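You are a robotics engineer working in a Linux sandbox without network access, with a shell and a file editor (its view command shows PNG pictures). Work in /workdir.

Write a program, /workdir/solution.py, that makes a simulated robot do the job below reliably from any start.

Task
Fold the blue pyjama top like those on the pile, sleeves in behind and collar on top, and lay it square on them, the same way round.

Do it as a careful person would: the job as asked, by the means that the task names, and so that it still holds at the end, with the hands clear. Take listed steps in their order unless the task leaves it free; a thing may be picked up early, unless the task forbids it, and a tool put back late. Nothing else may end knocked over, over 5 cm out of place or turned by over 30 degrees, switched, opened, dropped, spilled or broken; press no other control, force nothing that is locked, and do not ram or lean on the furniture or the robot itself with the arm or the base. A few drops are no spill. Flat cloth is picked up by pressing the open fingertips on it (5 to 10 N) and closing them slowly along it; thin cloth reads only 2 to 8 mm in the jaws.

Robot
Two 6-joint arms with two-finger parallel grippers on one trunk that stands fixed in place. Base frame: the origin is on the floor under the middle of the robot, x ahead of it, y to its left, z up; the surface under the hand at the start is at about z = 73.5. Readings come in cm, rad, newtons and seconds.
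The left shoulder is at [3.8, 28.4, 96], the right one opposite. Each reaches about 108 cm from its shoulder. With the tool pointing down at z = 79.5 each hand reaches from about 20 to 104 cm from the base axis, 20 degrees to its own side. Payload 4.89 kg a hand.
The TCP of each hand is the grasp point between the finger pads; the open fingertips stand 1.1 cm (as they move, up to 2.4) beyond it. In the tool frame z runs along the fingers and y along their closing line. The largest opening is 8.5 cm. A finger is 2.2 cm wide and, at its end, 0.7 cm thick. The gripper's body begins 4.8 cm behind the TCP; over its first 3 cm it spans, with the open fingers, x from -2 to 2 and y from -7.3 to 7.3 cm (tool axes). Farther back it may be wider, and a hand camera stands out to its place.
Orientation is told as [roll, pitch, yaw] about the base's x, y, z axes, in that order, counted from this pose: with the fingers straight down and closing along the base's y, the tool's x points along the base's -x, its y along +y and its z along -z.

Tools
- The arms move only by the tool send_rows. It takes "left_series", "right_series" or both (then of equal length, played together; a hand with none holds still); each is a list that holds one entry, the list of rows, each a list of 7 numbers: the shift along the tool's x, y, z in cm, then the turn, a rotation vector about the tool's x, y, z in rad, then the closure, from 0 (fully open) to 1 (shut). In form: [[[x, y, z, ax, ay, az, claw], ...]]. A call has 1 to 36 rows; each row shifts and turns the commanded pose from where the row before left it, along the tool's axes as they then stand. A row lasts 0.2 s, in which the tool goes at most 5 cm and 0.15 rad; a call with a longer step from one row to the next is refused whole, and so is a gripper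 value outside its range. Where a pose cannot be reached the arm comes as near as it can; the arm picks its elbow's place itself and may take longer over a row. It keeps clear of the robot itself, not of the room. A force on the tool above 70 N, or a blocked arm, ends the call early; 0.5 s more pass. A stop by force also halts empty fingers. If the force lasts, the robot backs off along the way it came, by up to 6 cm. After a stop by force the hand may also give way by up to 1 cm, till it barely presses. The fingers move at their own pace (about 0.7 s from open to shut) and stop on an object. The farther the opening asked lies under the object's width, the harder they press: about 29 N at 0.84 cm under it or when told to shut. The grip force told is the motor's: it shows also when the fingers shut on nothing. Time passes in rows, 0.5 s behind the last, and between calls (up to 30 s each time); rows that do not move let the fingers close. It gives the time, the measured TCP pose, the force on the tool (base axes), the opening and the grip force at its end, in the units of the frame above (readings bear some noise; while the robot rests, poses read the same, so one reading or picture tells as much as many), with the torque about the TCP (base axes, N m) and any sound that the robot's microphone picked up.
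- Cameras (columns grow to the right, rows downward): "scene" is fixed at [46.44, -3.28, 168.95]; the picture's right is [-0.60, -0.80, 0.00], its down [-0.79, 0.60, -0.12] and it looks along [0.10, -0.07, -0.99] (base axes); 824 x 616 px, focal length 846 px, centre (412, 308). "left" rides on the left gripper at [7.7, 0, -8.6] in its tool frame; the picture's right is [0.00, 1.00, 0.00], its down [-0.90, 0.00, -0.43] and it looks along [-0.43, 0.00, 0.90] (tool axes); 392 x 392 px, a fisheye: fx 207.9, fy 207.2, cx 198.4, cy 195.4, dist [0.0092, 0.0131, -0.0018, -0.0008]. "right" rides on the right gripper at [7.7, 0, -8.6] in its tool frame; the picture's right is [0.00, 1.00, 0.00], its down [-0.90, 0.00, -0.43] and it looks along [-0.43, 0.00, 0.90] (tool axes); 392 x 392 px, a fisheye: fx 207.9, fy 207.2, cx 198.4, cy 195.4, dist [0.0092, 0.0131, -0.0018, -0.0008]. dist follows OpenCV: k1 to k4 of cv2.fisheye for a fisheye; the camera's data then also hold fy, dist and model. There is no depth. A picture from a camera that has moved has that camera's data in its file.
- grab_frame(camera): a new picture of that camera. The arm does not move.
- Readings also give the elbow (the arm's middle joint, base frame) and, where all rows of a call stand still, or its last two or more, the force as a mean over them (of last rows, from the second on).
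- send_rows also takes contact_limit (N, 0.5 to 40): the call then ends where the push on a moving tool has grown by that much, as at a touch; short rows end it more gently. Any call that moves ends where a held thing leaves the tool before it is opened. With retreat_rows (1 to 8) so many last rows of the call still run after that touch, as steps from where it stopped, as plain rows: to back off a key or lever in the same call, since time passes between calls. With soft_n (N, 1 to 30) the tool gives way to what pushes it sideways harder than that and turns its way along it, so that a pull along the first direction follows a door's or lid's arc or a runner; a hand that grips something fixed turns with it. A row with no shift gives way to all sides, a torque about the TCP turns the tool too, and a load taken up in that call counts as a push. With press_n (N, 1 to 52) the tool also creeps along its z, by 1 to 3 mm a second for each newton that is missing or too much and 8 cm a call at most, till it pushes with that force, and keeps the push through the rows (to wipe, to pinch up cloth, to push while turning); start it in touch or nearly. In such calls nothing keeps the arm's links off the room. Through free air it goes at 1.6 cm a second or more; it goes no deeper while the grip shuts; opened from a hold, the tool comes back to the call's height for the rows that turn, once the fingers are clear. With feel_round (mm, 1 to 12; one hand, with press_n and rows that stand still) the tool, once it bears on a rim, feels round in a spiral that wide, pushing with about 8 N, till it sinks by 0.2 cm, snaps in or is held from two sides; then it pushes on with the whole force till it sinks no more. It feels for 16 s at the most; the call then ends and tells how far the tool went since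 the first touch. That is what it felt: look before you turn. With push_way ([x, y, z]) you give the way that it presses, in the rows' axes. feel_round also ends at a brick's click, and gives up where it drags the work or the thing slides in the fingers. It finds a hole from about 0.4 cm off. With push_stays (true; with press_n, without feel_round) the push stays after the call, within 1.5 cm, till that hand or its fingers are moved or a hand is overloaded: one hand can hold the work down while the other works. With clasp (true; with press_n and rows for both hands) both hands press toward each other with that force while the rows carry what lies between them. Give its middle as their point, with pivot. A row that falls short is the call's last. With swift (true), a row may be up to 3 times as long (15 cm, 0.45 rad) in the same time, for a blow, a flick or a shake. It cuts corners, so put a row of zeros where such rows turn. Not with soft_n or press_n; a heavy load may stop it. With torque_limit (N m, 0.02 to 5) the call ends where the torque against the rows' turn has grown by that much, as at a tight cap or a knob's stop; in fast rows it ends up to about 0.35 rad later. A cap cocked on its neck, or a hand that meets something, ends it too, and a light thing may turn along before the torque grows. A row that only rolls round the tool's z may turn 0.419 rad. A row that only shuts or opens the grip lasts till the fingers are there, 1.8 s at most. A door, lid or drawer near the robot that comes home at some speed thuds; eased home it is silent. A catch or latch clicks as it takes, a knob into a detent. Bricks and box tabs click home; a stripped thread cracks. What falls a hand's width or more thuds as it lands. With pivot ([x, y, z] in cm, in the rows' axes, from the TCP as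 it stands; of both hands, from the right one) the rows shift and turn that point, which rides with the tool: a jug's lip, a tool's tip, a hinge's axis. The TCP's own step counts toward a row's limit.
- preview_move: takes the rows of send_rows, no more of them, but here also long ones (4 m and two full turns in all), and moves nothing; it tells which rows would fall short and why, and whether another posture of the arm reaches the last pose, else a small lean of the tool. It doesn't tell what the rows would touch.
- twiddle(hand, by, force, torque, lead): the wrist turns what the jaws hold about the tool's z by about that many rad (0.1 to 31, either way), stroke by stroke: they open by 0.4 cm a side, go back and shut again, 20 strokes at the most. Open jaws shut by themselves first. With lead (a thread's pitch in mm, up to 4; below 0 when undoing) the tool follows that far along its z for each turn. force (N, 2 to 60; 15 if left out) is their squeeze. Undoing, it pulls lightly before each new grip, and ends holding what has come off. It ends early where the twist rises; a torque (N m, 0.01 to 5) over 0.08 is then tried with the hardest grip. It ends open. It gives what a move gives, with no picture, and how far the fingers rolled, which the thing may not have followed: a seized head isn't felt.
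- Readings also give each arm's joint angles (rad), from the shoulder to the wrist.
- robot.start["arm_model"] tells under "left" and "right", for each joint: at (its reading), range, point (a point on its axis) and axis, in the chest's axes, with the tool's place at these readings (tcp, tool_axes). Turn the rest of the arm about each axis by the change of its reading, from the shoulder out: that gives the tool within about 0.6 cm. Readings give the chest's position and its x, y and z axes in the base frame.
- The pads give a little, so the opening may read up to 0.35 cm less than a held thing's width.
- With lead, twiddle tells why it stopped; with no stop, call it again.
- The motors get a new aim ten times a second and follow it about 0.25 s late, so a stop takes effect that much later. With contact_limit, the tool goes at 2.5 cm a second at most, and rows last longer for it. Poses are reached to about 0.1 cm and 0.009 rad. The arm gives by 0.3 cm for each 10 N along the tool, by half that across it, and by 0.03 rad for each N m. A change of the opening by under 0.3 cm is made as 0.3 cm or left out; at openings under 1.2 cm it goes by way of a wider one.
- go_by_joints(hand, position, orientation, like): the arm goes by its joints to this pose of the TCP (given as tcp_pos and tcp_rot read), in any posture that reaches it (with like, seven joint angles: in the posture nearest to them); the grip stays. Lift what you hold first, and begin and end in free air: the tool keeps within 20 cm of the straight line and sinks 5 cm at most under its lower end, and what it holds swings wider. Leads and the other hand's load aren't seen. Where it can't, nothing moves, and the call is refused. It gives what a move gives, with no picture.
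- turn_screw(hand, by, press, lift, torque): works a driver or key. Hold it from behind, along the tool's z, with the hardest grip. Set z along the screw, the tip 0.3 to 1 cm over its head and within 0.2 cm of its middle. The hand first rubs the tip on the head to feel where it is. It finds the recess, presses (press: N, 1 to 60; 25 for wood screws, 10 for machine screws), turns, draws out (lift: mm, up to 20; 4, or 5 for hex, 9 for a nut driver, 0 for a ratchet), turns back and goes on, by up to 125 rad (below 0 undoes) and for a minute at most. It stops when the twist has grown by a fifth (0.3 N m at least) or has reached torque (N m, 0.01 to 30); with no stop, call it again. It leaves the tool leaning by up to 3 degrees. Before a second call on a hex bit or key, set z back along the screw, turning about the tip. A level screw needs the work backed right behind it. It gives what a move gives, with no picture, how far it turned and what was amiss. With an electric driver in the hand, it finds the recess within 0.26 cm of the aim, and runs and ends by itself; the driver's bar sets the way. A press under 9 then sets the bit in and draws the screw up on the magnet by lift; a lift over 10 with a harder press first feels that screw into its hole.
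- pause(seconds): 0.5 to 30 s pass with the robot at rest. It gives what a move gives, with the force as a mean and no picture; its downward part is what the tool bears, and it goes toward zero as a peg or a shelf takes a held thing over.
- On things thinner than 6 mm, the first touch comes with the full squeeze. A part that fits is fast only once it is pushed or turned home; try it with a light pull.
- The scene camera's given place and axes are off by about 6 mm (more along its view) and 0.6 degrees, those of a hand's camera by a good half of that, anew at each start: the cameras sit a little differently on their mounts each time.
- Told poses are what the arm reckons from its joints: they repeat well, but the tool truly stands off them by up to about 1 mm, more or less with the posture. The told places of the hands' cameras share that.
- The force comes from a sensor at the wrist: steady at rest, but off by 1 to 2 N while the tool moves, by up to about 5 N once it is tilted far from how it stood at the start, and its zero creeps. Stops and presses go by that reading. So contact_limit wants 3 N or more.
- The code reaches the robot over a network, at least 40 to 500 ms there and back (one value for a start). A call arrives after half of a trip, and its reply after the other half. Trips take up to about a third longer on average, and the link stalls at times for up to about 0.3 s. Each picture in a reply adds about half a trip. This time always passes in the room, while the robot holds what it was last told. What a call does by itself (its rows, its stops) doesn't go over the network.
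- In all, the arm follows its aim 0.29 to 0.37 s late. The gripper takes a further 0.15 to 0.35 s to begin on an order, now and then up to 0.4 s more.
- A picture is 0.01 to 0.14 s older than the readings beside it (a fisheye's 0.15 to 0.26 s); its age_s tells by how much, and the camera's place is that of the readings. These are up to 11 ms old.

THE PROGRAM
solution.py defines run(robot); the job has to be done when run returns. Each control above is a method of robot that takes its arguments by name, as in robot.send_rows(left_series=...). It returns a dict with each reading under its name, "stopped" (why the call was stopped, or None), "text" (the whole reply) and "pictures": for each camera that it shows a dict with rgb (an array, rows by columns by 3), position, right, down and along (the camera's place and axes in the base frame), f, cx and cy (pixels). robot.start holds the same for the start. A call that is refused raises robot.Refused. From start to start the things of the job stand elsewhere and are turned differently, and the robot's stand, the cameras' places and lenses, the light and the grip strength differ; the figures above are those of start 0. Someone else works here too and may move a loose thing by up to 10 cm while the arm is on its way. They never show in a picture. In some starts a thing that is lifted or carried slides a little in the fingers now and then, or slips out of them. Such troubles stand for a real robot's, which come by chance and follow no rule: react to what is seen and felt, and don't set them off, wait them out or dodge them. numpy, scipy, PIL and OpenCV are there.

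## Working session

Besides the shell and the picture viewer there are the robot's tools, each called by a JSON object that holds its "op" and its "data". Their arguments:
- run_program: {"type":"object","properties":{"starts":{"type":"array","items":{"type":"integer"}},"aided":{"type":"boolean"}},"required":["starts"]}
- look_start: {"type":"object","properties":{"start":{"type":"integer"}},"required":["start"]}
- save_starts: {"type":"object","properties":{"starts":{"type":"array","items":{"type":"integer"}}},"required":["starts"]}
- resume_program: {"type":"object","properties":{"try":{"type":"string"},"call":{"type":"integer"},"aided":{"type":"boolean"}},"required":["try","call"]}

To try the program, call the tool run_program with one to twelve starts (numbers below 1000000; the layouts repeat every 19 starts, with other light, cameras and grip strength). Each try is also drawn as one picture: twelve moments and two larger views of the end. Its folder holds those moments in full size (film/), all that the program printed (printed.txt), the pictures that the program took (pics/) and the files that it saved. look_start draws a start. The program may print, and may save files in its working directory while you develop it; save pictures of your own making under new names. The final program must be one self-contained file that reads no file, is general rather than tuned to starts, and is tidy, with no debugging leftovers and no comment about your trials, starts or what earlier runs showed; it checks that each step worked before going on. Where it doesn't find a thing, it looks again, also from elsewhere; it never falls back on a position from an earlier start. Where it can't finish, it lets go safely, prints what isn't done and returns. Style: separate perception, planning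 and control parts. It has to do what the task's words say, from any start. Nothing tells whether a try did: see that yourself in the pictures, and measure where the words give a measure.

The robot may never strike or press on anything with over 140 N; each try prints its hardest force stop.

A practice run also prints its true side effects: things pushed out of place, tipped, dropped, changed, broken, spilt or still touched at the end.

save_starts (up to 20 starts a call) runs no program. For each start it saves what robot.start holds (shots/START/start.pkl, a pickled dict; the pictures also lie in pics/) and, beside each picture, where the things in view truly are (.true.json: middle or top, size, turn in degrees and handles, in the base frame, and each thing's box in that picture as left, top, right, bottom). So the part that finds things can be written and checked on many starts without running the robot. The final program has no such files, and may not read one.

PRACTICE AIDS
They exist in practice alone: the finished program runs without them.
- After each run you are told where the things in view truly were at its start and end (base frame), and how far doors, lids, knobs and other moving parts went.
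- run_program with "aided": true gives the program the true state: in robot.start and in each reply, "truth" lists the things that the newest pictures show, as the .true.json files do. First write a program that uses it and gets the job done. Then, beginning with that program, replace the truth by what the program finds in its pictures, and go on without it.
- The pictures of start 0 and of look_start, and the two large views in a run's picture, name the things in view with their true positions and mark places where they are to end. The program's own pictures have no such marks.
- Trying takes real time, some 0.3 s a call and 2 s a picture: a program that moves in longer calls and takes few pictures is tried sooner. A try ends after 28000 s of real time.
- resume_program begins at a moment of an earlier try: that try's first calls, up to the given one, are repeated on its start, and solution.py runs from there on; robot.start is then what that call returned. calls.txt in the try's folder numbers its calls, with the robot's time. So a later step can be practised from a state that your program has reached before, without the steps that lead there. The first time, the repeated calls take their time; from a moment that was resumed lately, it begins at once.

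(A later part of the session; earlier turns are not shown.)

View /workdir/v/a.jpg

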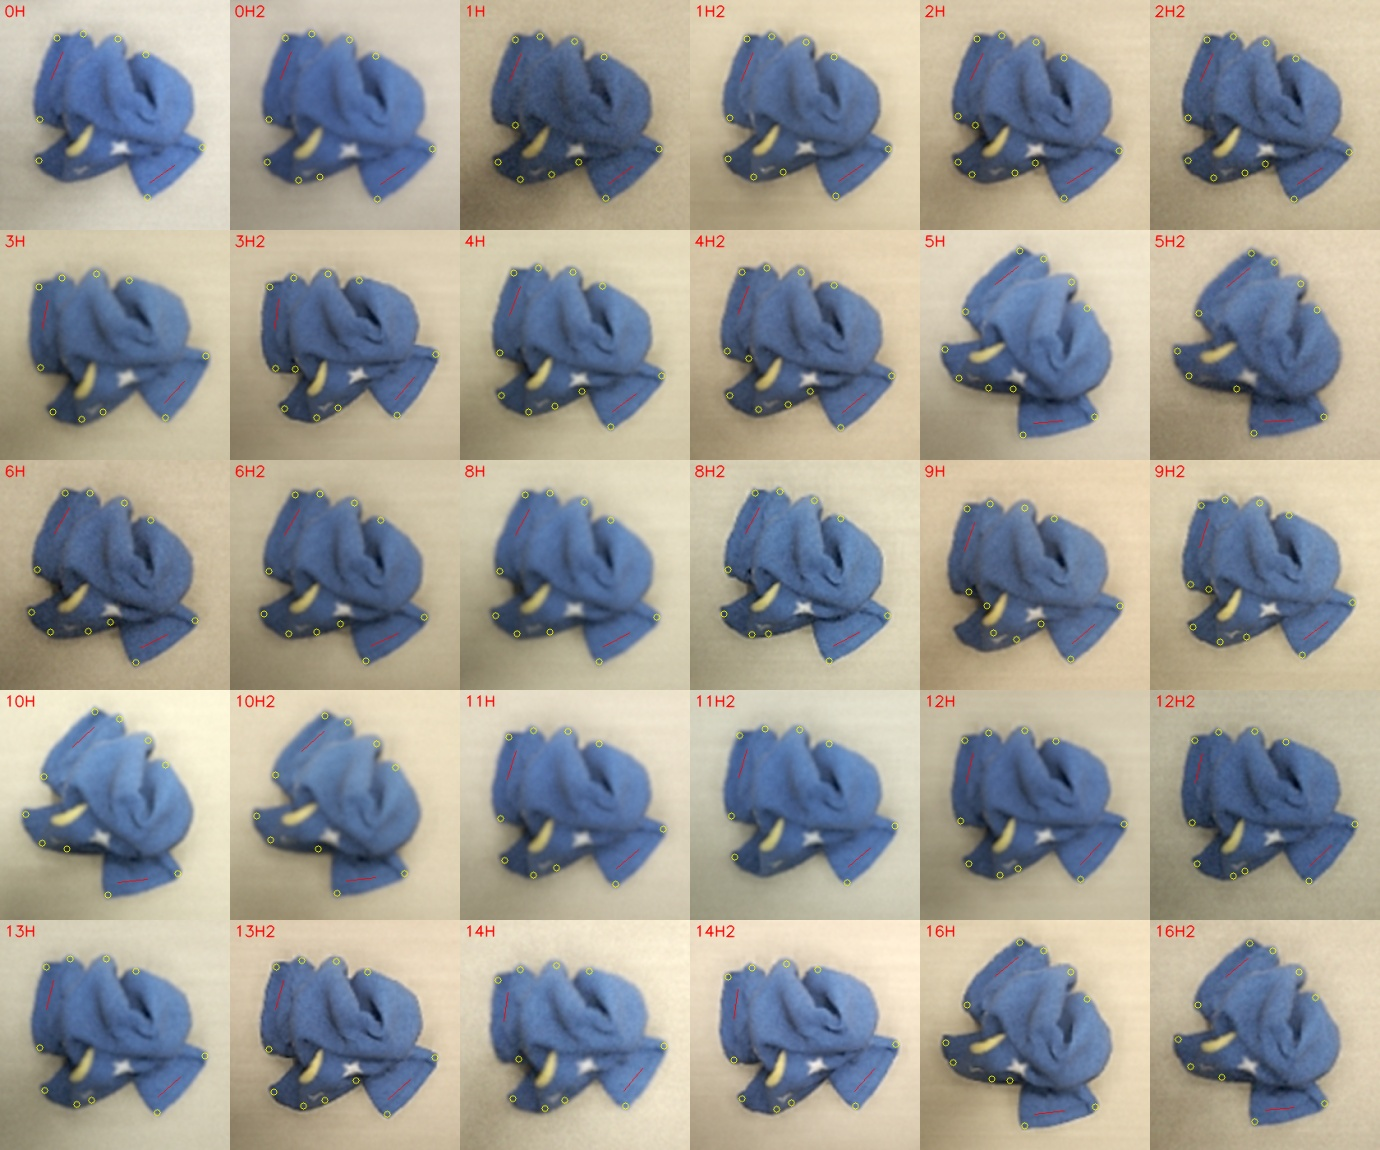

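```bash
cd /workdir; ls; ls dev dev/old/v1 2>/dev/null; wc -l dev/*.py
```

```text
__pycache__
dev
pics
runs
shots
solution.py
start0
v
dev:
a_geom.py
b_see.py
c_plan.py
d_ctl.py
devhead.py
e8.py
fake.py
ld.py
mk.sh
old
ortho.py
p1.py
p2.py
p3.py
p4.py
p5.py
p6.py
rows.py
s1.py
sheet.py
t2.py
t3.py
t4.py

dev/old/v1:
a_geom.py
b_see.py
c_plan.py
d_ctl.py
e8.py
t3.py
  245 dev/a_geom.py
  270 dev/b_see.py
  110 dev/c_plan.py
  153 dev/d_ctl.py
   27 dev/devhead.py
  204 dev/e8.py
   19 dev/fake.py
    7 dev/ld.py
   20 dev/ortho.py
   21 dev/p1.py
   32 dev/p2.py
   29 dev/p3.py
   10 dev/p4.py
   20 dev/p5.py
   13 dev/p6.py
   16 dev/rows.py
   20 dev/s1.py
   16 dev/sheet.py
   16 dev/t2.py
   18 dev/t3.py
    7 dev/t4.py
 1273 total
```

```bash
cd /workdir/dev; cat a_geom.py; cat devhead.py; cat mk.sh
```

```text
"""Folds a pyjama top like those on its pile and lays it on them.

Lengths are in cm and angles in rad, in the robot's base frame.
"""
import itertools

import cv2
import numpy as np
from scipy import ndimage, optimize
from scipy.spatial import ConvexHull
from scipy.spatial.transform import Rotation

HANDS = ("left", "right")
TABLE_Z = 73.5
TIP = 2.4                   # how far the shut fingertips stand beyond the TCP
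JAW = 8.5                   # largest opening
TOUCH_Z = TABLE_Z + TIP     # height of the TCP with the shut fingertips on the table
UPRIGHT = np.zeros(2)       # no lean of the wrist

# Half the outline of the top as it lies flat: (from the hem toward the collar, from the middle line).
PATTERN = np.array([(0, 15.3), (25, 15.8), (25, 19.8), (32.3, 23.6), (37.5, 15.8), (41, 7), (42.7, 5.2), (41.9, 0)])
PATTERN = np.vstack([PATTERN, PATTERN[-2::-1] * [1, -1]])
TOP_LENGTH, BODY_WIDTH = PATTERN[:, 0].max(), 2 * PATTERN[0, 1]


class Trouble(Exception):
    """A step did not work out."""


class Missed(Trouble):
    """The cloth was not taken up, so the step can be tried again."""


class Spoilt(Trouble):
    """The cloth slipped or came to lie badly, so it has to be spread anew."""


# --------------------------------------------------------------------------- geometry

def unit(v):
    return np.asarray(v, float) / max(np.linalg.norm(v), 1e-9)


def perp(v):
    return np.array([-v[1], v[0]])


def heading(v):
    return float(np.arctan2(v[1], v[0]))


def direction(angle):
    return np.array([np.cos(angle), np.sin(angle)])


def wrap(angle):
    return (angle + np.pi) % (2 * np.pi) - np.pi


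def distance(a, b):
    return float(np.linalg.norm(np.asarray(a, float) - b))


def excess(value):
    return np.maximum(value, 0.0)


def rim(polygon, pieces=6):
    """Points along the sides of a polygon."""
    share = np.arange(pieces)[:, None, None] / pieces
    return (polygon * (1 - share) + np.roll(polygon, 1, axis=0) * share).reshape(-1, 2)


def pose(xy, z, yaw=0.0, lean=UPRIGHT, gap=0.0):
    """A hand's pose: place, yaw, the way and angle that its wrist leans, and its opening."""
    return np.array([xy[0], xy[1], z, yaw, lean[0], lean[1], gap], float)


def changed(p, xy=None, z=None, yaw=None, lean=None, gap=None):
    q = np.array(p, float)
    for where, value in ((slice(0, 2), xy), (2, z), (3, yaw), (slice(4, 6), lean), (6, gap)):
        if value is not None:
            q[where] = value
    return q


def tool_axes(poses):
    """The tool's axes as matrix columns, for one pose or for rows of poses."""
    p = np.asarray(poses, float)
    zero = np.zeros_like(p[..., 0])
    lean = Rotation.from_rotvec(np.stack([-p[..., 5], p[..., 4], zero], -1))
    spin = Rotation.from_rotvec(np.stack([zero, zero, p[..., 3]], -1))
    return (lean * spin).as_matrix() * [-1.0, 1.0, -1.0]


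def densify(paths, step=4.8, turn=0.14):
    """Cuts the hands' equally long lists of poses into short steps, without the first poses."""
    rows = {hand: [] for hand in paths}
    for i in range(1, len(next(iter(paths.values())))):
        count = 1
        for path in paths.values():
            d = path[i] - path[i - 1]
            swing = np.hypot(d[3], np.hypot(d[4], d[5])) * 1.04
            count = max(count, int(np.ceil(np.linalg.norm(d[:3]) / step)), int(np.ceil(swing / turn)))
        for hand, path in paths.items():
            rows[hand] += [path[i - 1] + (path[i] - path[i - 1]) * (k + 1) / count for k in range(count)]
    return {hand: np.array(r) for hand, r in rows.items()}


class Frame:
    """Axes on the table: `up` runs from a garment's hem to its collar, `across` to the left of that."""

    def __init__(self, origin, up):
        self.origin, self.up = np.array(origin[:2], float), unit(up)
        self.across = perp(self.up)

    def at(self, along, across=0.0):
        return self.origin + np.multiply.outer(along, self.up) + np.multiply.outer(across, self.across)

    def of(self, xy):
        return (np.asarray(xy)[..., :2] - self.origin) @ np.array([self.up, self.across]).T

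    def rectangle(self, length, width):
        return self.at(np.array([0, 0, length, length]), np.array([-1, 1, 1, -1]) * width / 2)

    def turned(self, angle, about):
        """The frame turned about the point that lies `about` cm up from its origin."""
        up = direction(heading(self.up) + angle)
        return Frame(self.at(about) - about * up, up)


class Block:
    """An upright obstacle on a convex ground plan."""

    def __init__(self, polygon, top):
        self.sides, self.top = ConvexHull(polygon).equations, top

    def beside(self, xy):
        return (xy @ self.sides[:, :2].T + self.sides[:, 2]).max(-1)

    def gap(self, points):
        out, over = self.beside(points[..., :2]), points[..., 2] - self.top
        return np.hypot(excess(out), excess(over)) - excess(-np.maximum(out, over))


class Camera:
    """One picture with its pinhole or fisheye model; `mount` corrects the camera's seat."""

    def __init__(self, data, mount=None):
        self.data = data
        self.rgb = np.asarray(data["rgb"])
        self.pos = np.array(data["position"], float)
        self.axes = np.array([data["right"], data["down"], data["along"]], float).T
        if mount is not None:
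            self.pos = self.pos + self.axes @ mount[:3]
            self.axes = self.axes @ Rotation.from_rotvec(mount[3:]).as_matrix()
        self.focal = np.array([data["f"], data.get("fy", data["f"])], float)
        self.centre = np.array([data["cx"], data["cy"]], float) - 0.5
        self.dist = np.array(data["dist"], float) if data.get("model") == "fisheye" else None

    def _bend(self, angle):
        a2, k = np.minimum(angle, 1.5) ** 2, self.dist
        return 1 + a2 * (k[0] + a2 * (k[1] + a2 * (k[2] + a2 * k[3])))

    def project(self, points):
        q = (np.asarray(points, float) - self.pos) @ self.axes
        if self.dist is None:
            return q[..., :2] / np.maximum(q[..., 2:], 1e-3) * self.focal + self.centre
        radius = np.maximum(np.hypot(q[..., 0], q[..., 1]), 1e-9)
        angle = np.arctan2(radius, q[..., 2])
        return q[..., :2] * (angle * self._bend(angle) / radius)[..., None] * self.focal + self.centre

    def on_plane(self, pixels, z):
        m = (np.asarray(pixels, float) - self.centre) / self.focal
        if self.dist is None:
            ray = np.concatenate([m, np.ones_like(m[..., :1])], -1)
        else:
            bent = angle = np.maximum(np.linalg.norm(m, axis=-1), 1e-9)
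            for _ in range(8):
                angle = bent / self._bend(angle)
            ray = np.concatenate([m * (np.sin(angle) / bent)[..., None], np.cos(angle)[..., None]], -1)
        ray = ray @ self.axes.T
        return self.pos + ray * ((z - self.pos[2]) / ray[..., 2])[..., None]


class ArmModel:
    """Where an arm's links lie for given poses of its hand, with the elbow up."""

    RADII = np.array([6.5, 7.5, 4.8, 4.3, 4.3, 4.3, 2.4, 1.4, 2.6])
    FINGERS = 7

    def __init__(self, start, hand):
        model = start["arm_model"][hand]
        origin = np.array(start["chest position"], float)
        joints, axes = np.array(model["point"], float) + origin, np.array(model["axis"], float)
        side = axes[1]
        self.base = joints[0]
        self.upper, self.fore = (np.linalg.norm(v - (v @ side) * side)
                                 for v in (joints[3] - joints[0], joints[4] - joints[3]))
        self.offsets = [(joints[i] - joints[0]) @ side for i in (1, 3, 5)]
        self.link = abs((joints[6] - joints[5]) @ axes[5])
        self.tool = abs((np.array(model["tcp"]) + origin - joints[5]) @ axes[6])

    def links(self, poses):
        """Returns the room left in the joints (cm, below 0 if none) and both ends of each link."""
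        poses = np.atleast_2d(poses)
        tcp, axes = poses[:, :3], tool_axes(poses)
        x, y, z = axes[..., 0], axes[..., 1], axes[..., 2]
        wrist = tcp - self.tool * z
        v = wrist - self.base
        azimuth = np.arctan2(v[:, 1], v[:, 0]) - np.arcsin(np.clip(self.offsets[2] / np.hypot(v[:, 0], v[:, 1]), -1, 1))
        out = np.stack([np.cos(azimuth), np.sin(azimuth), 0 * azimuth], -1)
        side = np.stack([-out[:, 1], out[:, 0], out[:, 2]], -1)
        fifth = np.cross(z, side)
        fifth /= np.linalg.norm(fifth, axis=1, keepdims=True)
        knuckle = wrist - self.link * fifth
        ahead, above = ((knuckle - self.base) * out).sum(1), knuckle[:, 2] - self.base[2]
        span = np.hypot(ahead, above)
        rise = np.arctan2(above, ahead) + np.arccos(
            np.clip((span ** 2 + self.upper ** 2 - self.fore ** 2) / (2 * span * self.upper), -1, 1))
        elbow = self.base + self.upper * (np.cos(rise)[:, None] * out + np.sin(rise)[:, None] * [0, 0, 1.0])
        spin = np.arctan2((np.cross(x, fifth) * -z).sum(1), -(x * fifth).sum(1))
        spin = poses[:, 3] - azimuth + wrap(spin - poses[:, 3] + azimuth)
        room = np.min([self.upper + self.fore - 1.2 - span, ahead - 14, np.hypot(v[:, 0], v[:, 1]) - 28.5,
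                       25 * (2.85 - np.abs(spin)), 30 * (0.9 - np.abs((z * side).sum(1)))], axis=0)
        inward = side * np.sign(self.offsets[2])
        fore_end = knuckle + side * (self.offsets[1] - self.offsets[2])
        inner, outer = elbow + side * self.offsets[0], elbow + side * self.offsets[1]
        body, tips = (2.3 + poses[:, 6:] / 4) * y, excess(poses[:, 6:] / 2 - 0.3) * y
        ends = [(self.base + side * self.offsets[0], inner), (inner + 2 * inward, outer), (outer, fore_end),
                (fore_end - 2 * inward, knuckle), (knuckle - 2.5 * fifth, wrist), (wrist - 2.5 * z, tcp - 9 * z),
                (tcp - 6 * z - body, tcp - 6 * z + body), (tcp + z - tips - 0.01 * x, tcp + z + tips),
                (tcp - 10 * z, tcp - 8.8 * z + 8 * x)]
        return room, np.stack([e[0] for e in ends], 1), np.stack([e[1] for e in ends], 1)


def link_gap(one, two):
    """The least distance between two arms' links, for each pair of poses."""
    points = one[1][:, :, None] + (one[2] - one[1])[:, :, None] * np.linspace(0, 1, 9)[:, None]
    along = (two[2] - two[1])[:, None, None]
    v = points[:, :, :, None] - two[1][:, None, None]
    share = np.clip((v * along).sum(-1) / (along * along).sum(-1), 0, 1)
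    gaps = np.linalg.norm(v - share[..., None] * along, axis=-1).min(2)
    return (gaps - ArmModel.RADII[:, None] - ArmModel.RADII).min((1, 2))


import os, builtins, time, pickle
_LOG = open("log.txt", "a")
_T0 = time.time()
def print(*a, **k):
    k.pop("flush", None)
    builtins.print(*a, **k, file=_LOG, flush=True)
START = int(os.getcwd().split("start")[-1].split("_")[0]) if "start" in os.getcwd() else -1
np.set_printoptions(precision=2, suppress=True, linewidth=200)
def LOG(arms, rows, arrived, options):
    L = arms.reading
    print("  mv t=%.1f w=%.0f n=%d" % (L["time"], time.time() - _T0, len(next(iter(rows.values())))), options or "",
          *[f"| {h[0]} {arms.measured(h)[:6]} g{L[h+'_finger_gap']} F{L[h+'_force']}" for h in rows],
          "" if arrived or options else "SHORT " + str([l for l in L["text"].split("\n") if "short" in l or "stopped" in l]))
def SAVE(tag, view, centre, marks=(), half=32):
    c = np.round(to_cells(centre)).astype(int); n = int(half / CELL)
    im = np.pad(view.image, ((n, n), (n, n), (0, 0)))[c[0]:c[0] + 2 * n, c[1]:c[1] + 2 * n]
    im = cv2.resize(im[::-1, ::-1, ::-1], None, fx=2, fy=2, interpolation=cv2.INTER_CUBIC)
    for m in marks:
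        m = np.atleast_2d(m)
        q = np.round((2 * n - 1 - (to_cells(m) - c + n))[:, ::-1] * 2).astype(np.int32)
        if len(q) == 1: cv2.circle(im, tuple(map(int, q[0])), 4, (0, 0, 255), 1)
        else: cv2.polylines(im, [q], len(q) > 2, (0, 255, 0), 1)
    cv2.imwrite(f"o_{tag}.png", im)
    pickle.dump(view.camera.data, open(f"cam_{tag}.pkl", "wb"))
def truth(r, name="blue pyjama top"):
    return [x for x in (r.get("truth") or []) if x["name"] == name]
#!/bin/bash
cd /workdir/dev; cat "$@" > /workdir/solution.py; python3 -m py_compile /workdir/solution.py && echo built
```

```bash
cd /workdir/dev; cat b_see.py
```

```text
# --------------------------------------------------------------------------- perception

CELL = 0.2
GRID_ORIGIN = np.array([6.0, -124.0])
GRID_SHAPE = (570, 880)


def to_cells(xy):
    return (np.asarray(xy, float)[..., :2] - GRID_ORIGIN) / CELL


def to_xy(cells):
    return np.asarray(cells, float) * CELL + GRID_ORIGIN


def area(mask):
    return float(mask.sum()) * CELL ** 2


def grown(mask, by):
    size = 2 * int(round(abs(by) / CELL)) + 1
    operation = cv2.dilate if by > 0 else cv2.erode
    return operation(mask.astype(np.uint8), cv2.getStructuringElement(cv2.MORPH_ELLIPSE, (size, size))) > 0


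def opened(mask, radius):
    return grown(grown(mask, -radius), radius)


def filled(polygon):
    mask = np.zeros(GRID_SHAPE, np.uint8)
    cv2.fillPoly(mask, [np.round(to_cells(polygon)[:, ::-1] * 16).astype(np.int32)], 1, shift=4)
    return mask > 0


def blobs(mask, least):
    """The connected parts of at least `least` square cm, the largest first."""
    count, labels, stats, _ = cv2.connectedComponentsWithStats(mask.astype(np.uint8))
    order = 1 + np.argsort(-stats[1:count, cv2.CC_STAT_AREA])
    return [labels == i for i in order if stats[i, cv2.CC_STAT_AREA] * CELL ** 2 >= least]


def bounding_box(points):
    return cv2.boxPoints(cv2.minAreaRect(points.astype(np.float32))).astype(float)


class TopView:
    """A picture redrawn as seen from straight above, true to scale at the height z."""

    def __init__(self, camera, z, jaws_open=True):
        self.camera, self.z = camera, z
        xy = to_xy(np.moveaxis(np.indices(GRID_SHAPE), 0, -1))
        uv = camera.project(np.dstack([xy, np.full(GRID_SHAPE, z)])).astype(np.float32)
        u, v = uv[..., 0], uv[..., 1]
        height, width = camera.rgb.shape[:2]
        off_u, off_v = np.moveaxis((uv - camera.centre) / camera.focal, -1, 0)
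        clear_of_fingers = (off_v < 0.13) | (jaws_open & (np.abs(off_u) < 0.28) & (off_v < 0.55))
        self.seen = (u > 1) & (v > 1) & (u < width - 2) & (v < height - 2)
        self.seen &= (np.hypot(off_u, off_v) < 1.03) & clear_of_fingers
        self.image = cv2.remap(camera.rgb, u, v, cv2.INTER_CUBIC).astype(np.float32)
        r, g, b = np.moveaxis(cv2.GaussianBlur(self.image, (0, 0), 0.8), -1, 0)
        self.light = (r + g + b) / 3
        self.blue = self.seen & (b - r > 0.15 * (b + r) + 4) & (b - g > 0.08 * (b + g))
        self.cloth = ndimage.binary_fill_holes(opened(self.blue, 0.2))

    def shapes(self, within=True):
        return [Shape(mask, self) for mask in blobs(self.cloth & within, 90)]

    def surface(self):
        """The bare table round the cloth in view, and whatever is paler than that."""
        logs = np.log(cv2.GaussianBlur(self.image, (0, 0), 2.5) + 4)
        tint = logs - logs.mean(-1, keepdims=True)
        around = grown(self.cloth, 9) & ~grown(self.cloth, 3) & self.seen
        if not around.any():
            return around, around
        tint -= np.median(tint[around], axis=0)
        slope = np.sqrt(sum((d ** 2).sum(-1) for d in np.gradient(logs, CELL, axis=(0, 1))))
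        even = opened(self.seen & (slope < 0.07) & (np.linalg.norm(tint, axis=-1) < 0.11), 1.0)
        bare = max(blobs(even, 100) or [even], key=lambda part: (part & around).sum())
        bright = self.light > 0.6 * np.median(self.light[around])
        return bare, opened(self.seen & bright & (tint[..., 2] - tint[..., 0] > 0.1) & ~grown(self.cloth, 2), 0.6)


class Shape:
    """The outline of a piece of cloth, and the print that shows on it."""

    def __init__(self, mask, view):
        self.mask, self.area = mask, area(mask)
        self.points = to_xy(np.argwhere(mask))
        self.centre = self.points.mean(0)
        contours = cv2.findContours(mask.astype(np.uint8), cv2.RETR_EXTERNAL, cv2.CHAIN_APPROX_NONE)[0]
        self.outline = to_xy(max(contours, key=len)[:, 0, ::-1])
        self.whole = not (grown(mask, 0.6) & ~view.seen).any()
        printed = grown(mask, -0.6) & ~view.blue & (view.light > 1.15 * np.median(view.light[mask]))
        self.marks = [to_xy(np.argwhere(part)) for part in blobs(printed, 0.6)]

    def mark_places(self):
        return np.array([mark.mean(0) for mark in self.marks])

    def covers(self, xy):
        cells = np.moveaxis(to_cells(xy), -1, 0)
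        return ndimage.map_coordinates(self.mask.astype(np.uint8), cells, order=0) > 0

    def farthest(self, way):
        return self.outline[np.argmax(self.outline @ way)]

    def edge(self, start, way):
        """The last point of the cloth on the line from `start` along `way`."""
        line = start + np.arange(0, 45, CELL / 2)[:, None] * way
        inside = np.flatnonzero(self.covers(line))
        if not len(inside):
            raise Spoilt("the cloth does not lie where its edge should be")
        return line[inside[-1]]

    def corners(self):
        """The outward corners, each with the ways along its two sides."""
        line = ndimage.gaussian_filter1d(self.outline, 1.5, axis=0, mode="wrap")
        if cv2.contourArea(line.astype(np.float32), True) < 0:
            line = line[::-1]
        back, on = line - np.roll(line, 9, axis=0), np.roll(line, -9, axis=0) - line
        turn = wrap(np.arctan2(on[:, 1], on[:, 0]) - np.arctan2(back[:, 1], back[:, 0]))
        peaks = np.flatnonzero((turn > 0.6) & (turn == ndimage.maximum_filter1d(turn, 13, mode="wrap")))
        return [(line[i], unit(line[(i + 22) % len(line)] - line[i]), unit(line[i - 22] - line[i])) for i in peaks]


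class Garment:
    """A top's axes and measures, flat or folded. The origin is the middle of its lower edge."""

    def __init__(self, shape, up, straight):
        """`straight` tells how far up from the lower edge its two sides run parallel."""
        self.shape, self.frame = shape, Frame(shape.centre, up)
        stations = np.arange(2.5, straight, 1.0)
        for _ in range(3):
            self.frame = Frame(self.frame.at(np.percentile(self.frame.of(shape.points)[:, 0], 1.0)), self.frame.up)
            slope, offset = np.polyfit(stations, self.sides(stations).mean(1), 1)
            self.frame = Frame(self.frame.at(0.0, offset), self.frame.up + slope * self.frame.across)
        self.width = float(np.median(np.ptp(self.sides(stations), axis=1)))
        columns = self._extents(np.linspace(-0.33, 0.33, 9) * self.width, 1)
        self.frame = Frame(self.frame.at(np.median(columns[:, 0])), self.frame.up)
        self.length = float(self.frame.of(shape.points)[:, 0].max())

    def _extents(self, stations, axis):
        local = self.frame.of(self.shape.points)
        slices = [local[np.abs(local[:, axis] - station) < 0.3, 1 - axis] for station in stations]
        return np.array([(s.min(), s.max()) if len(s) else (0.0, 0.0) for s in slices])

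    def sides(self, stations):
        """Where its right and its left edge lie at each station."""
        return self._extents(stations, 0)

    def sleeve_tip(self, side):
        local = self.frame.of(self.shape.outline)
        upper = local[local[:, 0] > 0.55 * self.length]
        return upper[np.argmax(upper @ [0.3, side])]

    def flatness(self):
        """How much of the flat pattern it shares, from 0 to 1."""
        pattern = filled(self.frame.at(*PATTERN.T))
        return area(pattern & self.shape.mask) / area(pattern | self.shape.mask)


class Table:
    """The edges of the table and the ground plans of the things on it."""

    def __init__(self, cameras):
        views = [TopView(camera, TABLE_Z) for camera in cameras]
        bare = np.any([view.surface()[0] for view in views], axis=0)
        if area(bare) < 2500:
            raise Trouble("the table was not found")
        self.near, self.far = self._limits(bare, 0)
        self.right, self.left = self._limits(bare, 1)
        self.top = filled(self.ground_plan(0.0))
        pale = np.any([TopView(camera, TABLE_Z + 2.5).surface()[1] for camera in cameras], axis=0)
        inside = filled(self.ground_plan(-2.0))
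        self.things = [bounding_box(to_xy(np.argwhere(part))) for part in blobs(pale & inside & ~bare, 60)]

    @staticmethod
    def _limits(bare, axis):
        lines = [np.flatnonzero(line) for line in (bare.T if axis == 0 else bare)]
        ends = np.array([(line[0], line[-1]) for line in lines if len(line) > 100]) * CELL + GRID_ORIGIN[axis]
        return float(np.percentile(ends[:, 0], 35)) - 1.0, float(np.percentile(ends[:, 1], 65)) + 1.0

    def ground_plan(self, margin):
        low, high = np.array([self.near, self.right]) - margin, np.array([self.far, self.left]) + margin
        return np.array([low, (high[0], low[1]), high, (low[0], high[1])])


def collar_way(shape):
    """The side of a folded top on which the stars leave the moon open."""
    moon = np.array(cv2.minEnclosingCircle(shape.marks[0].astype(np.float32))[0])
    box = bounding_box(shape.outline)
    sides = [unit(side) for side in box - np.roll(box, 1, axis=0)]
    return max(sides, key=lambda side: side @ (moon - shape.mark_places()[1:].mean(0)))


def looks_folded(shape):
    box = cv2.contourArea(bounding_box(shape.outline).astype(np.float32))
    return len(shape.marks) >= 4 and shape.area > 0.8 * box and 250 < shape.area < 650


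def triangulate(cameras, shapes, z):
    """From views of one print out of several sides: the camera's seat error and the print's height."""
    first = shapes[0].mark_places()
    pixels = []
    for camera, shape in zip(cameras, shapes):
        places = shape.mark_places()
        places = places[np.linalg.norm(first[:, None] - places, axis=-1).argmin(1)]
        pixels.append(camera.project(np.column_stack([places, np.full(len(places), z)])))

    def misfit(guess):
        places = np.array([Camera(c.data, guess[:6]).on_plane(p, guess[6])[:, :2] for c, p in zip(cameras, pixels)])
        return np.r_[(places - np.median(places, axis=0)).ravel() / 0.05, guess[:3] / 0.25, guess[3:6] / 0.005]

    best = optimize.least_squares(misfit, np.r_[np.zeros(6), z], x_scale=[1, 1, 1, 0.02, 0.02, 0.02, 1], loss="soft_l1").x
    return best[:6], float(best[6])


def loose_corners(shape):
    """Places beside the corners of crumpled cloth where both fingertips bear on it.

    Each is given as (corner, spot, closing way, how far it lies out from the bulk).
    """
    bulk = opened(shape.mask, 5.5)
    out = ndimage.distance_transform_edt(~bulk) * CELL if bulk.any() else np.full(GRID_SHAPE, 5.0)
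    found = []
    for corner, on, back in shape.corners():
        options = []
        for way, inward in ((on, perp(on)), (back, -perp(back))):
            spot = corner + 3.1 * way + 1.3 * inward
            fingers = spot + np.outer([-1.6, 1.6], way)
            free = np.minimum(out[tuple(np.round(to_cells(fingers)).astype(int).T)], 5.0)
            options.append((corner, spot, way, float(np.where(shape.covers(fingers), free, -3.0).mean())))
        found.append(max(options, key=lambda option: option[3]))
    return found


def outermost_pairs(shape):
    """Pairs of loose corners, those that lie far apart and far out first."""
    pairs = itertools.combinations(loose_corners(shape), 2)
    return sorted(pairs, key=lambda pair: -distance(pair[0][0], pair[1][0]) - pair[0][3] - pair[1][3])


def find_hem(shape, expected=None):
    """The frame at the straight, square end of the body and its two corners (left first), or None."""
    best, found = 0.86, None
    for angle in np.arange(36) * np.pi / 18:
        up = direction(angle)
        left, right = (shape.farthest(side * perp(up) - up) for side in (1, -1))
        width = distance(left, right)
        if not BODY_WIDTH - 5 < width < BODY_WIDTH + 3:
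            continue
        frame = Frame((left + right) / 2, -perp(left - right))
        along, across = frame.of(shape.points).T
        inside = ((along > 0) & (along < 12) & (np.abs(across) < width / 2)).sum() * CELL ** 2
        outside = (along < 12).sum() * CELL ** 2 - inside
        score = inside / (12 * width + outside)
        if expected is not None and frame.up @ expected > 0.85:
            score += 0.08
        if score > best:
            best, found = score, (frame, left, right)
    return found


def has_moved(shape, view, spot):
    """Whether a fresh view shows other cloth round `spot` than the shape had there."""
    ring = spot + 4.5 * np.array([direction(a) for a in np.arange(12) * np.pi / 6])
    window = filled(ring) & view.seen
    return area(window & opened(view.cloth ^ shape.mask, 0.6)) > 0.3 * area(window)
```

```bash
cd /workdir/dev; cat c_plan.py; cat d_ctl.py
```

```text
# --------------------------------------------------------------------------- planning

class Stroke:
    """What one hand is to do with one place of the cloth.

    The fingers close along `closing` round `spot`. Each way point is (xy, z, turn, lean): the turn since
    the pinch, and the lean of the wrist that suits the cloth best.
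    """

    def __init__(self, spot, closing, way, opening=3.2, lean=(0.0, 0.0), sweep=0.0, depth=0.0):
        self.spot, self.closing, self.opening = np.array(spot[:2], float), unit(closing), opening
        self.lean, self.sweep, self.depth = np.array(lean, float), sweep, depth
        self.way = [(self.spot + self.closing * sweep, TABLE_Z + TIP + 0.2 + depth, 0.0, lean)] + list(way)


class Room:
    """Checks poses against the arms' reach, each other and the furniture, and picks hands and leans."""

    LEANS = np.array([[0.0, 0.0]] + [r * direction(a) for r, n in ((0.25, 8), (0.5, 12), (0.75, 12))
                                     for a in np.arange(n) * 2 * np.pi / n])
    TILTS = np.array([0.0, 0.15, -0.15, 0.3, -0.3, 0.45, -0.45, 0.6, -0.6])

    def __init__(self, start):
        self.arms = {hand: ArmModel(start, hand) for hand in HANDS}
        self.boxes = [((0, -200, 0), (200, 200, TABLE_Z))]

    def _free(self, hand, poses):
        links = self.arms[hand].links(poses)
        body = np.arange(len(ArmModel.RADII)) != 7
        points = links[1][:, body, None] + (links[2] - links[1])[:, body, None] * np.linspace(0, 1, 5)[:, None]
        room = links[0]
        for low, high in self.boxes:
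            outside = np.maximum(np.array(low) - points, points - np.array(high))
            gap = np.linalg.norm(np.maximum(outside, 0), axis=-1) + np.minimum(outside.max(-1), 0)
            room = np.minimum(room, (gap.min(2) - ArmModel.RADII[body]).min(1) - 1.0)
        return room, links

    def margin(self, paths):
        """The least room, in cm, along both hands' lists of poses; below 0 the move cannot be made."""
        rows = densify(paths, step=4.0, turn=0.25) if len(paths["left"]) > 1 else paths
        (a, one), (b, two) = (self._free(hand, np.array(rows[hand])) for hand in HANDS)
        return float(min(a.min(), b.min(), link_gap(one, two).min() - 2.5))

    def eased(self, hand, wish):
        """The pose itself, or the one with the nearest lean that leaves the arm room."""
        poses = np.array([wish] + [changed(wish, lean=lean) for lean in self.LEANS])
        return poses[np.argmin(((poses - wish) ** 2).sum(1) + shortage(self._free(hand, poses)[0]))]

    def _options(self, hand, stroke, yaw, index):
        """The poses that may serve at one way point, with their costs and the arm's links."""
        xy, z, turn, wish = stroke.way[index]
        leans = np.vstack([wish, self.LEANS])
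        if index == 0:
            leans = np.outer(self.TILTS, perp(stroke.closing)) + (wish @ stroke.closing) * stroke.closing
        poses = np.array([pose(xy, z, yaw + turn, lean) for lean in leans])
        if z < TABLE_Z + 9:
            slant = np.linalg.norm(leans, axis=1)
            poses[:, :2] += TIP * np.sinc(slant / np.pi)[:, None] * leans
            poses[:, 2] -= TIP * (1 - np.cos(slant)) - 0.9 * np.sin(slant)
        room, links = self._free(hand, changed_gap(poses, stroke.opening))
        cost = ((leans - wish) ** 2).sum(1) + shortage(room)
        best = np.argsort(cost)[:16]
        return poses[best], cost[best], [part[best] for part in links]

    def _cheapest(self, job, idle):
        """The best leans along the way for hands with given strokes and yaws, by dynamic programming."""
        total, trails, before = None, None, None
        for index in range(len(next(iter(job.values()))[0].way)):
            (lp, lc, ll), (rp, rc, rl) = (
                self._options(hand, *job[hand], index) if hand in job
                else (idle[hand][None], np.zeros(1), self.arms[hand].links(idle[hand])) for hand in HANDS)
            i, j = np.indices((len(lp), len(rp))).reshape(2, -1)
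            cost = lc[i] + rc[j] + shortage(link_gap([a[i] for a in ll], [a[j] for a in rl]) - 2.5)
            leans = np.hstack([lp[i, 4:6], rp[j, 4:6]])
            if total is None:
                total, trails = cost, [[pair] for pair in zip(lp[i], rp[j])]
            else:
                steps = total + 0.5 * ((leans[:, None] - before) ** 2).sum(-1)
                total = cost + steps.min(1)
                trails = [trails[k] + [pair] for k, pair in zip(steps.argmin(1), zip(lp[i], rp[j]))]
            before = leans
        trail = trails[int(total.argmin())]
        return float(total.min()), {hand: [pair[k] for pair in trail] for k, hand in enumerate(HANDS)}

    def assign(self, strokes, idle, hands=HANDS):
        """Returns (cost, {hand: (stroke, poses)}) for the best way to do the strokes together, or None."""
        found = []
        for order in itertools.permutations(hands, len(strokes)):
            choices = []
            for hand, stroke in zip(order, strokes):
                yaws = heading(stroke.closing) + np.pi * (np.arange(-2, 2) + 0.5)
                costs = [sum(self._options(hand, stroke, yaw, i)[1][0] for i in range(len(stroke.way))) for yaw in yaws]
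                choices.append([(stroke, yaws[k]) for k in np.argsort(costs)[:2] if costs[k] < 30])
            for choice in itertools.product(*choices):
                cost, paths = self._cheapest(dict(zip(order, choice)), idle)
                cost += 0.01 * sum(abs(yaw) for _, yaw in choice)
                if self.margin(paths) > 0:
                    found.append((cost, {hand: (stroke, paths[hand]) for hand, stroke in zip(order, strokes)}))
        return min(found, key=lambda f: f[0]) if found else None


def changed_gap(poses, gap):
    return np.column_stack([poses[:, :6], np.full(len(poses), gap)])


def shortage(room):
    """A cost that is nil with 3 cm of room or more, and steep with none."""
    return 0.04 * np.maximum(3.0 - room, 0) ** 2 + 30.0 * np.maximum(0.5 - room, 0)


# --------------------------------------------------------------------------- control

class Slipped(Trouble):
    """The cloth is not, or no longer, in a hand."""


class Arms:
    """Moves both hands along poses and pinches cloth."""

    def __init__(self, robot, room):
        self.robot, self.room = robot, room
        self.reading = robot.start
        self.aim = {}
        for hand in HANDS:
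            self.aim[hand] = pose((0, 0), 0, gap=min(self.opening(hand), JAW))
            self.aim[hand] = self.measured(hand)
        self.mount = {"left": None, "right": None, "scene": None}

    def measured(self, hand):
        axes = Rotation.from_euler("xyz", self.reading[hand + "_tcp_rot"]).as_matrix()
        lean = unit(axes[:2, 2]) * np.arccos(np.clip(axes[2, 2], -1, 1))
        upright = Rotation.from_rotvec([lean[1], -lean[0], 0]).as_matrix() @ axes
        yaw = self.aim[hand][3] + wrap(heading(upright[:2, 0]) - self.aim[hand][3])
        place = self.reading[hand + "_tcp_pos"]
        return pose(place, place[2], yaw, lean, self.aim[hand][6])

    def opening(self, hand):
        return float(self.reading[hand + "_finger_gap"])

    def force(self, hand):
        return np.array(self.reading.get(hand + "_mean force", self.reading[hand + "_force"]), float)

    def picture(self, name):
        return Camera(self.robot.grab_frame(camera=name)["pictures"][name], self.mount[name])

    def _send(self, rows, **options):
        """Plays rows of poses in one call and tells whether the hands got to the last ones."""
        series = {}
        for hand, poses in rows.items():
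            chain = np.vstack([self.aim[hand], poses])
            axes = tool_axes(chain)
            shifts = np.einsum("nij,ni->nj", axes[:-1], np.diff(chain[:, :3], axis=0))
            turns = Rotation.from_matrix(axes[:-1].transpose(0, 2, 1) @ axes[1:]).as_rotvec()
            closure = np.clip(1 - chain[1:, 6:] / JAW, 0, 1)
            series[hand + "_series"] = [np.hstack([shifts, turns, closure]).tolist()]
        self.reading = self.robot.send_rows(**series, **options)
        arrived = not self.reading["stopped"]
        for hand, poses in rows.items():
            self.aim[hand] = poses[-1].copy()
            actual = self.measured(hand)
            there = distance(actual[:3], poses[-1][:3]) < 0.8 and distance(actual[3:6], poses[-1][3:6]) < 0.1
            arrived &= there
            if not there or self.reading["stopped"] or options or self.force(hand)[2] < 3:
                self.aim[hand] = actual
        LOG(self, rows, arrived, options)
        return arrived

    def follow(self, paths, step=4.8, settle=0, **options):
        """Moves the given hands through their lists of poses; tells whether they got to the end."""
        rows = densify({hand: [self.aim[hand]] + list(path) for hand, path in paths.items()}, step)
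        rows = {hand: np.vstack([r] + [r[-1]] * settle) for hand, r in rows.items()}
        count = len(next(iter(rows.values())))
        return all(self._send({hand: r[i:i + 36] for hand, r in rows.items()}, **options) for i in range(0, count, 36))

    def travel(self, goals, settle=0):
        """Takes empty hands to their goals over everything on the table, one after the other if need be."""
        now = self.aim
        goals = {**now, **goals}
        lifted, above = ({h: self.room.eased(h, changed(p[h], z=max(p[h][2], TABLE_Z + 15))) for h in HANDS}
                         for p in (now, goals))
        aside = {h: self.parked(h) for h in HANDS}
        stages = {"now": lifted, "goal": above, "aside": aside}
        routes = ([], [("goal", "now")], [("now", "goal")], [("aside", "now"), ("aside", "goal")],
                  [("now", "aside"), ("goal", "aside")], [("aside", "aside")],
                  [("aside", "now"), ("aside", "aside"), ("aside", "goal")],
                  [("now", "aside"), ("aside", "aside"), ("goal", "aside")],
                  [("aside", "now"), ("aside", "aside"), ("goal", "aside")],
                  [("now", "aside"), ("aside", "aside"), ("aside", "goal")])
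        best = None
        for route in routes:
            paths = {h: [lifted[h]] + [stages[stop[k]][h] for stop in route] + [above[h]] for k, h in enumerate(HANDS)}
            margin = self.room.margin(paths)
            if best is None or margin > best[0] + 0.3:
                best = margin, paths
            if margin > 0.5:
                break
        paths = {h: drop_repeats(best[1], goals, now)[h] for h in HANDS}
        if not self.follow(paths, settle=settle):
            raise Trouble("an arm did not get to its place")

    def parked(self, hand):
        side = 1.0 if hand == "left" else -1.0
        return pose((38.0, side * 40.0), TABLE_Z + 40, gap=JAW)

    def pinch(self, plan, idle):
        """Presses the open fingertips on the cloth and closes them along it; an empty hand tries farther in."""
        opened = {hand: changed(poses[0], xy=poses[0][:2] - stroke.closing * stroke.sweep, gap=stroke.opening)
                  for hand, (stroke, poses) in plan.items()}
        self.travel({**idle, **opened})
        empty = list(plan)
        for attempt in range(3):
            for _ in range(3):
                self._send({hand: np.array([self.aim[hand]] * 3) for hand in empty}, press_n=7.0)
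                if min(self.force(hand)[2] for hand in empty) > 4.0:
                    break
            rows = {}
            for hand in empty:
                stroke, start = plan[hand][0], self.aim[hand]
                shut = changed(start, xy=start[:2] + stroke.closing * stroke.sweep, gap=0.0)
                rows[hand] = np.array([start + (shut - start) * k for k in ((0.5, 1.0) if stroke.sweep else (0.0, 1.0))])
            self._send(rows, press_n=7.0)
            empty = [hand for hand in empty if self.opening(hand) < 0.1]
            if not empty or attempt == 2:
                break
            for hand in empty:
                opened[hand][:2] += 0.7 * plan[hand][0].closing
            self.follow({h: [changed(self.aim[h], z=self.aim[h][2] + 2), changed(opened[h], z=opened[h][2] + 2),
                             changed(opened[h], z=opened[h][2] + 1.9), opened[h]] for h in empty})
        self.check_hold(plan)

    def check_hold(self, hands):
        for hand in hands:
            if self.opening(hand) < 0.1:
                raise Slipped("the %s hand holds no cloth" % hand)

    def carry(self, paths, step=4.0, settle=0):
        arrived = self.follow({h: [changed(p, gap=0.0) for p in path] for h, path in paths.items()}, step, settle)
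        self.check_hold(paths)
        if not arrived:
            raise (Slipped if "left the tool" in str(self.reading["stopped"]) else Trouble)("a move with the cloth ended early")

    def release(self, paths, opening=1.8):
        """Opens the fingers a little and draws them off the cloth, on along the way that they came."""
        moves = {}
        for hand, path in paths.items():
            p = self.aim[hand]
            onward = unit(path[-1][:2] - path[-2][:2])
            opened = changed(p, xy=p[:2] + onward * opening / 3, gap=opening)
            back = opened.copy()
            back[:3] -= 3.5 * tool_axes(p)[:, 2]
            back[:2] += 1.5 * onward
            moves[hand] = opened, self.room.eased(hand, back)
        self.follow({hand: [move[0]] for hand, move in moves.items()}, settle=1)
        self.follow({hand: [move[1]] for hand, move in moves.items()}, step=2.0)


def drop_repeats(paths, goals, now):
    full = {h: [now[h]] + paths[h] + [goals[h]] for h in HANDS}
    keep = [i for i in range(1, len(full["left"]))
            if any(distance(full[h][i], full[h][i - 1]) > 1e-6 for h in HANDS)] or [1]
    return {h: [full[h][i] for i in keep] for h in HANDS}
```

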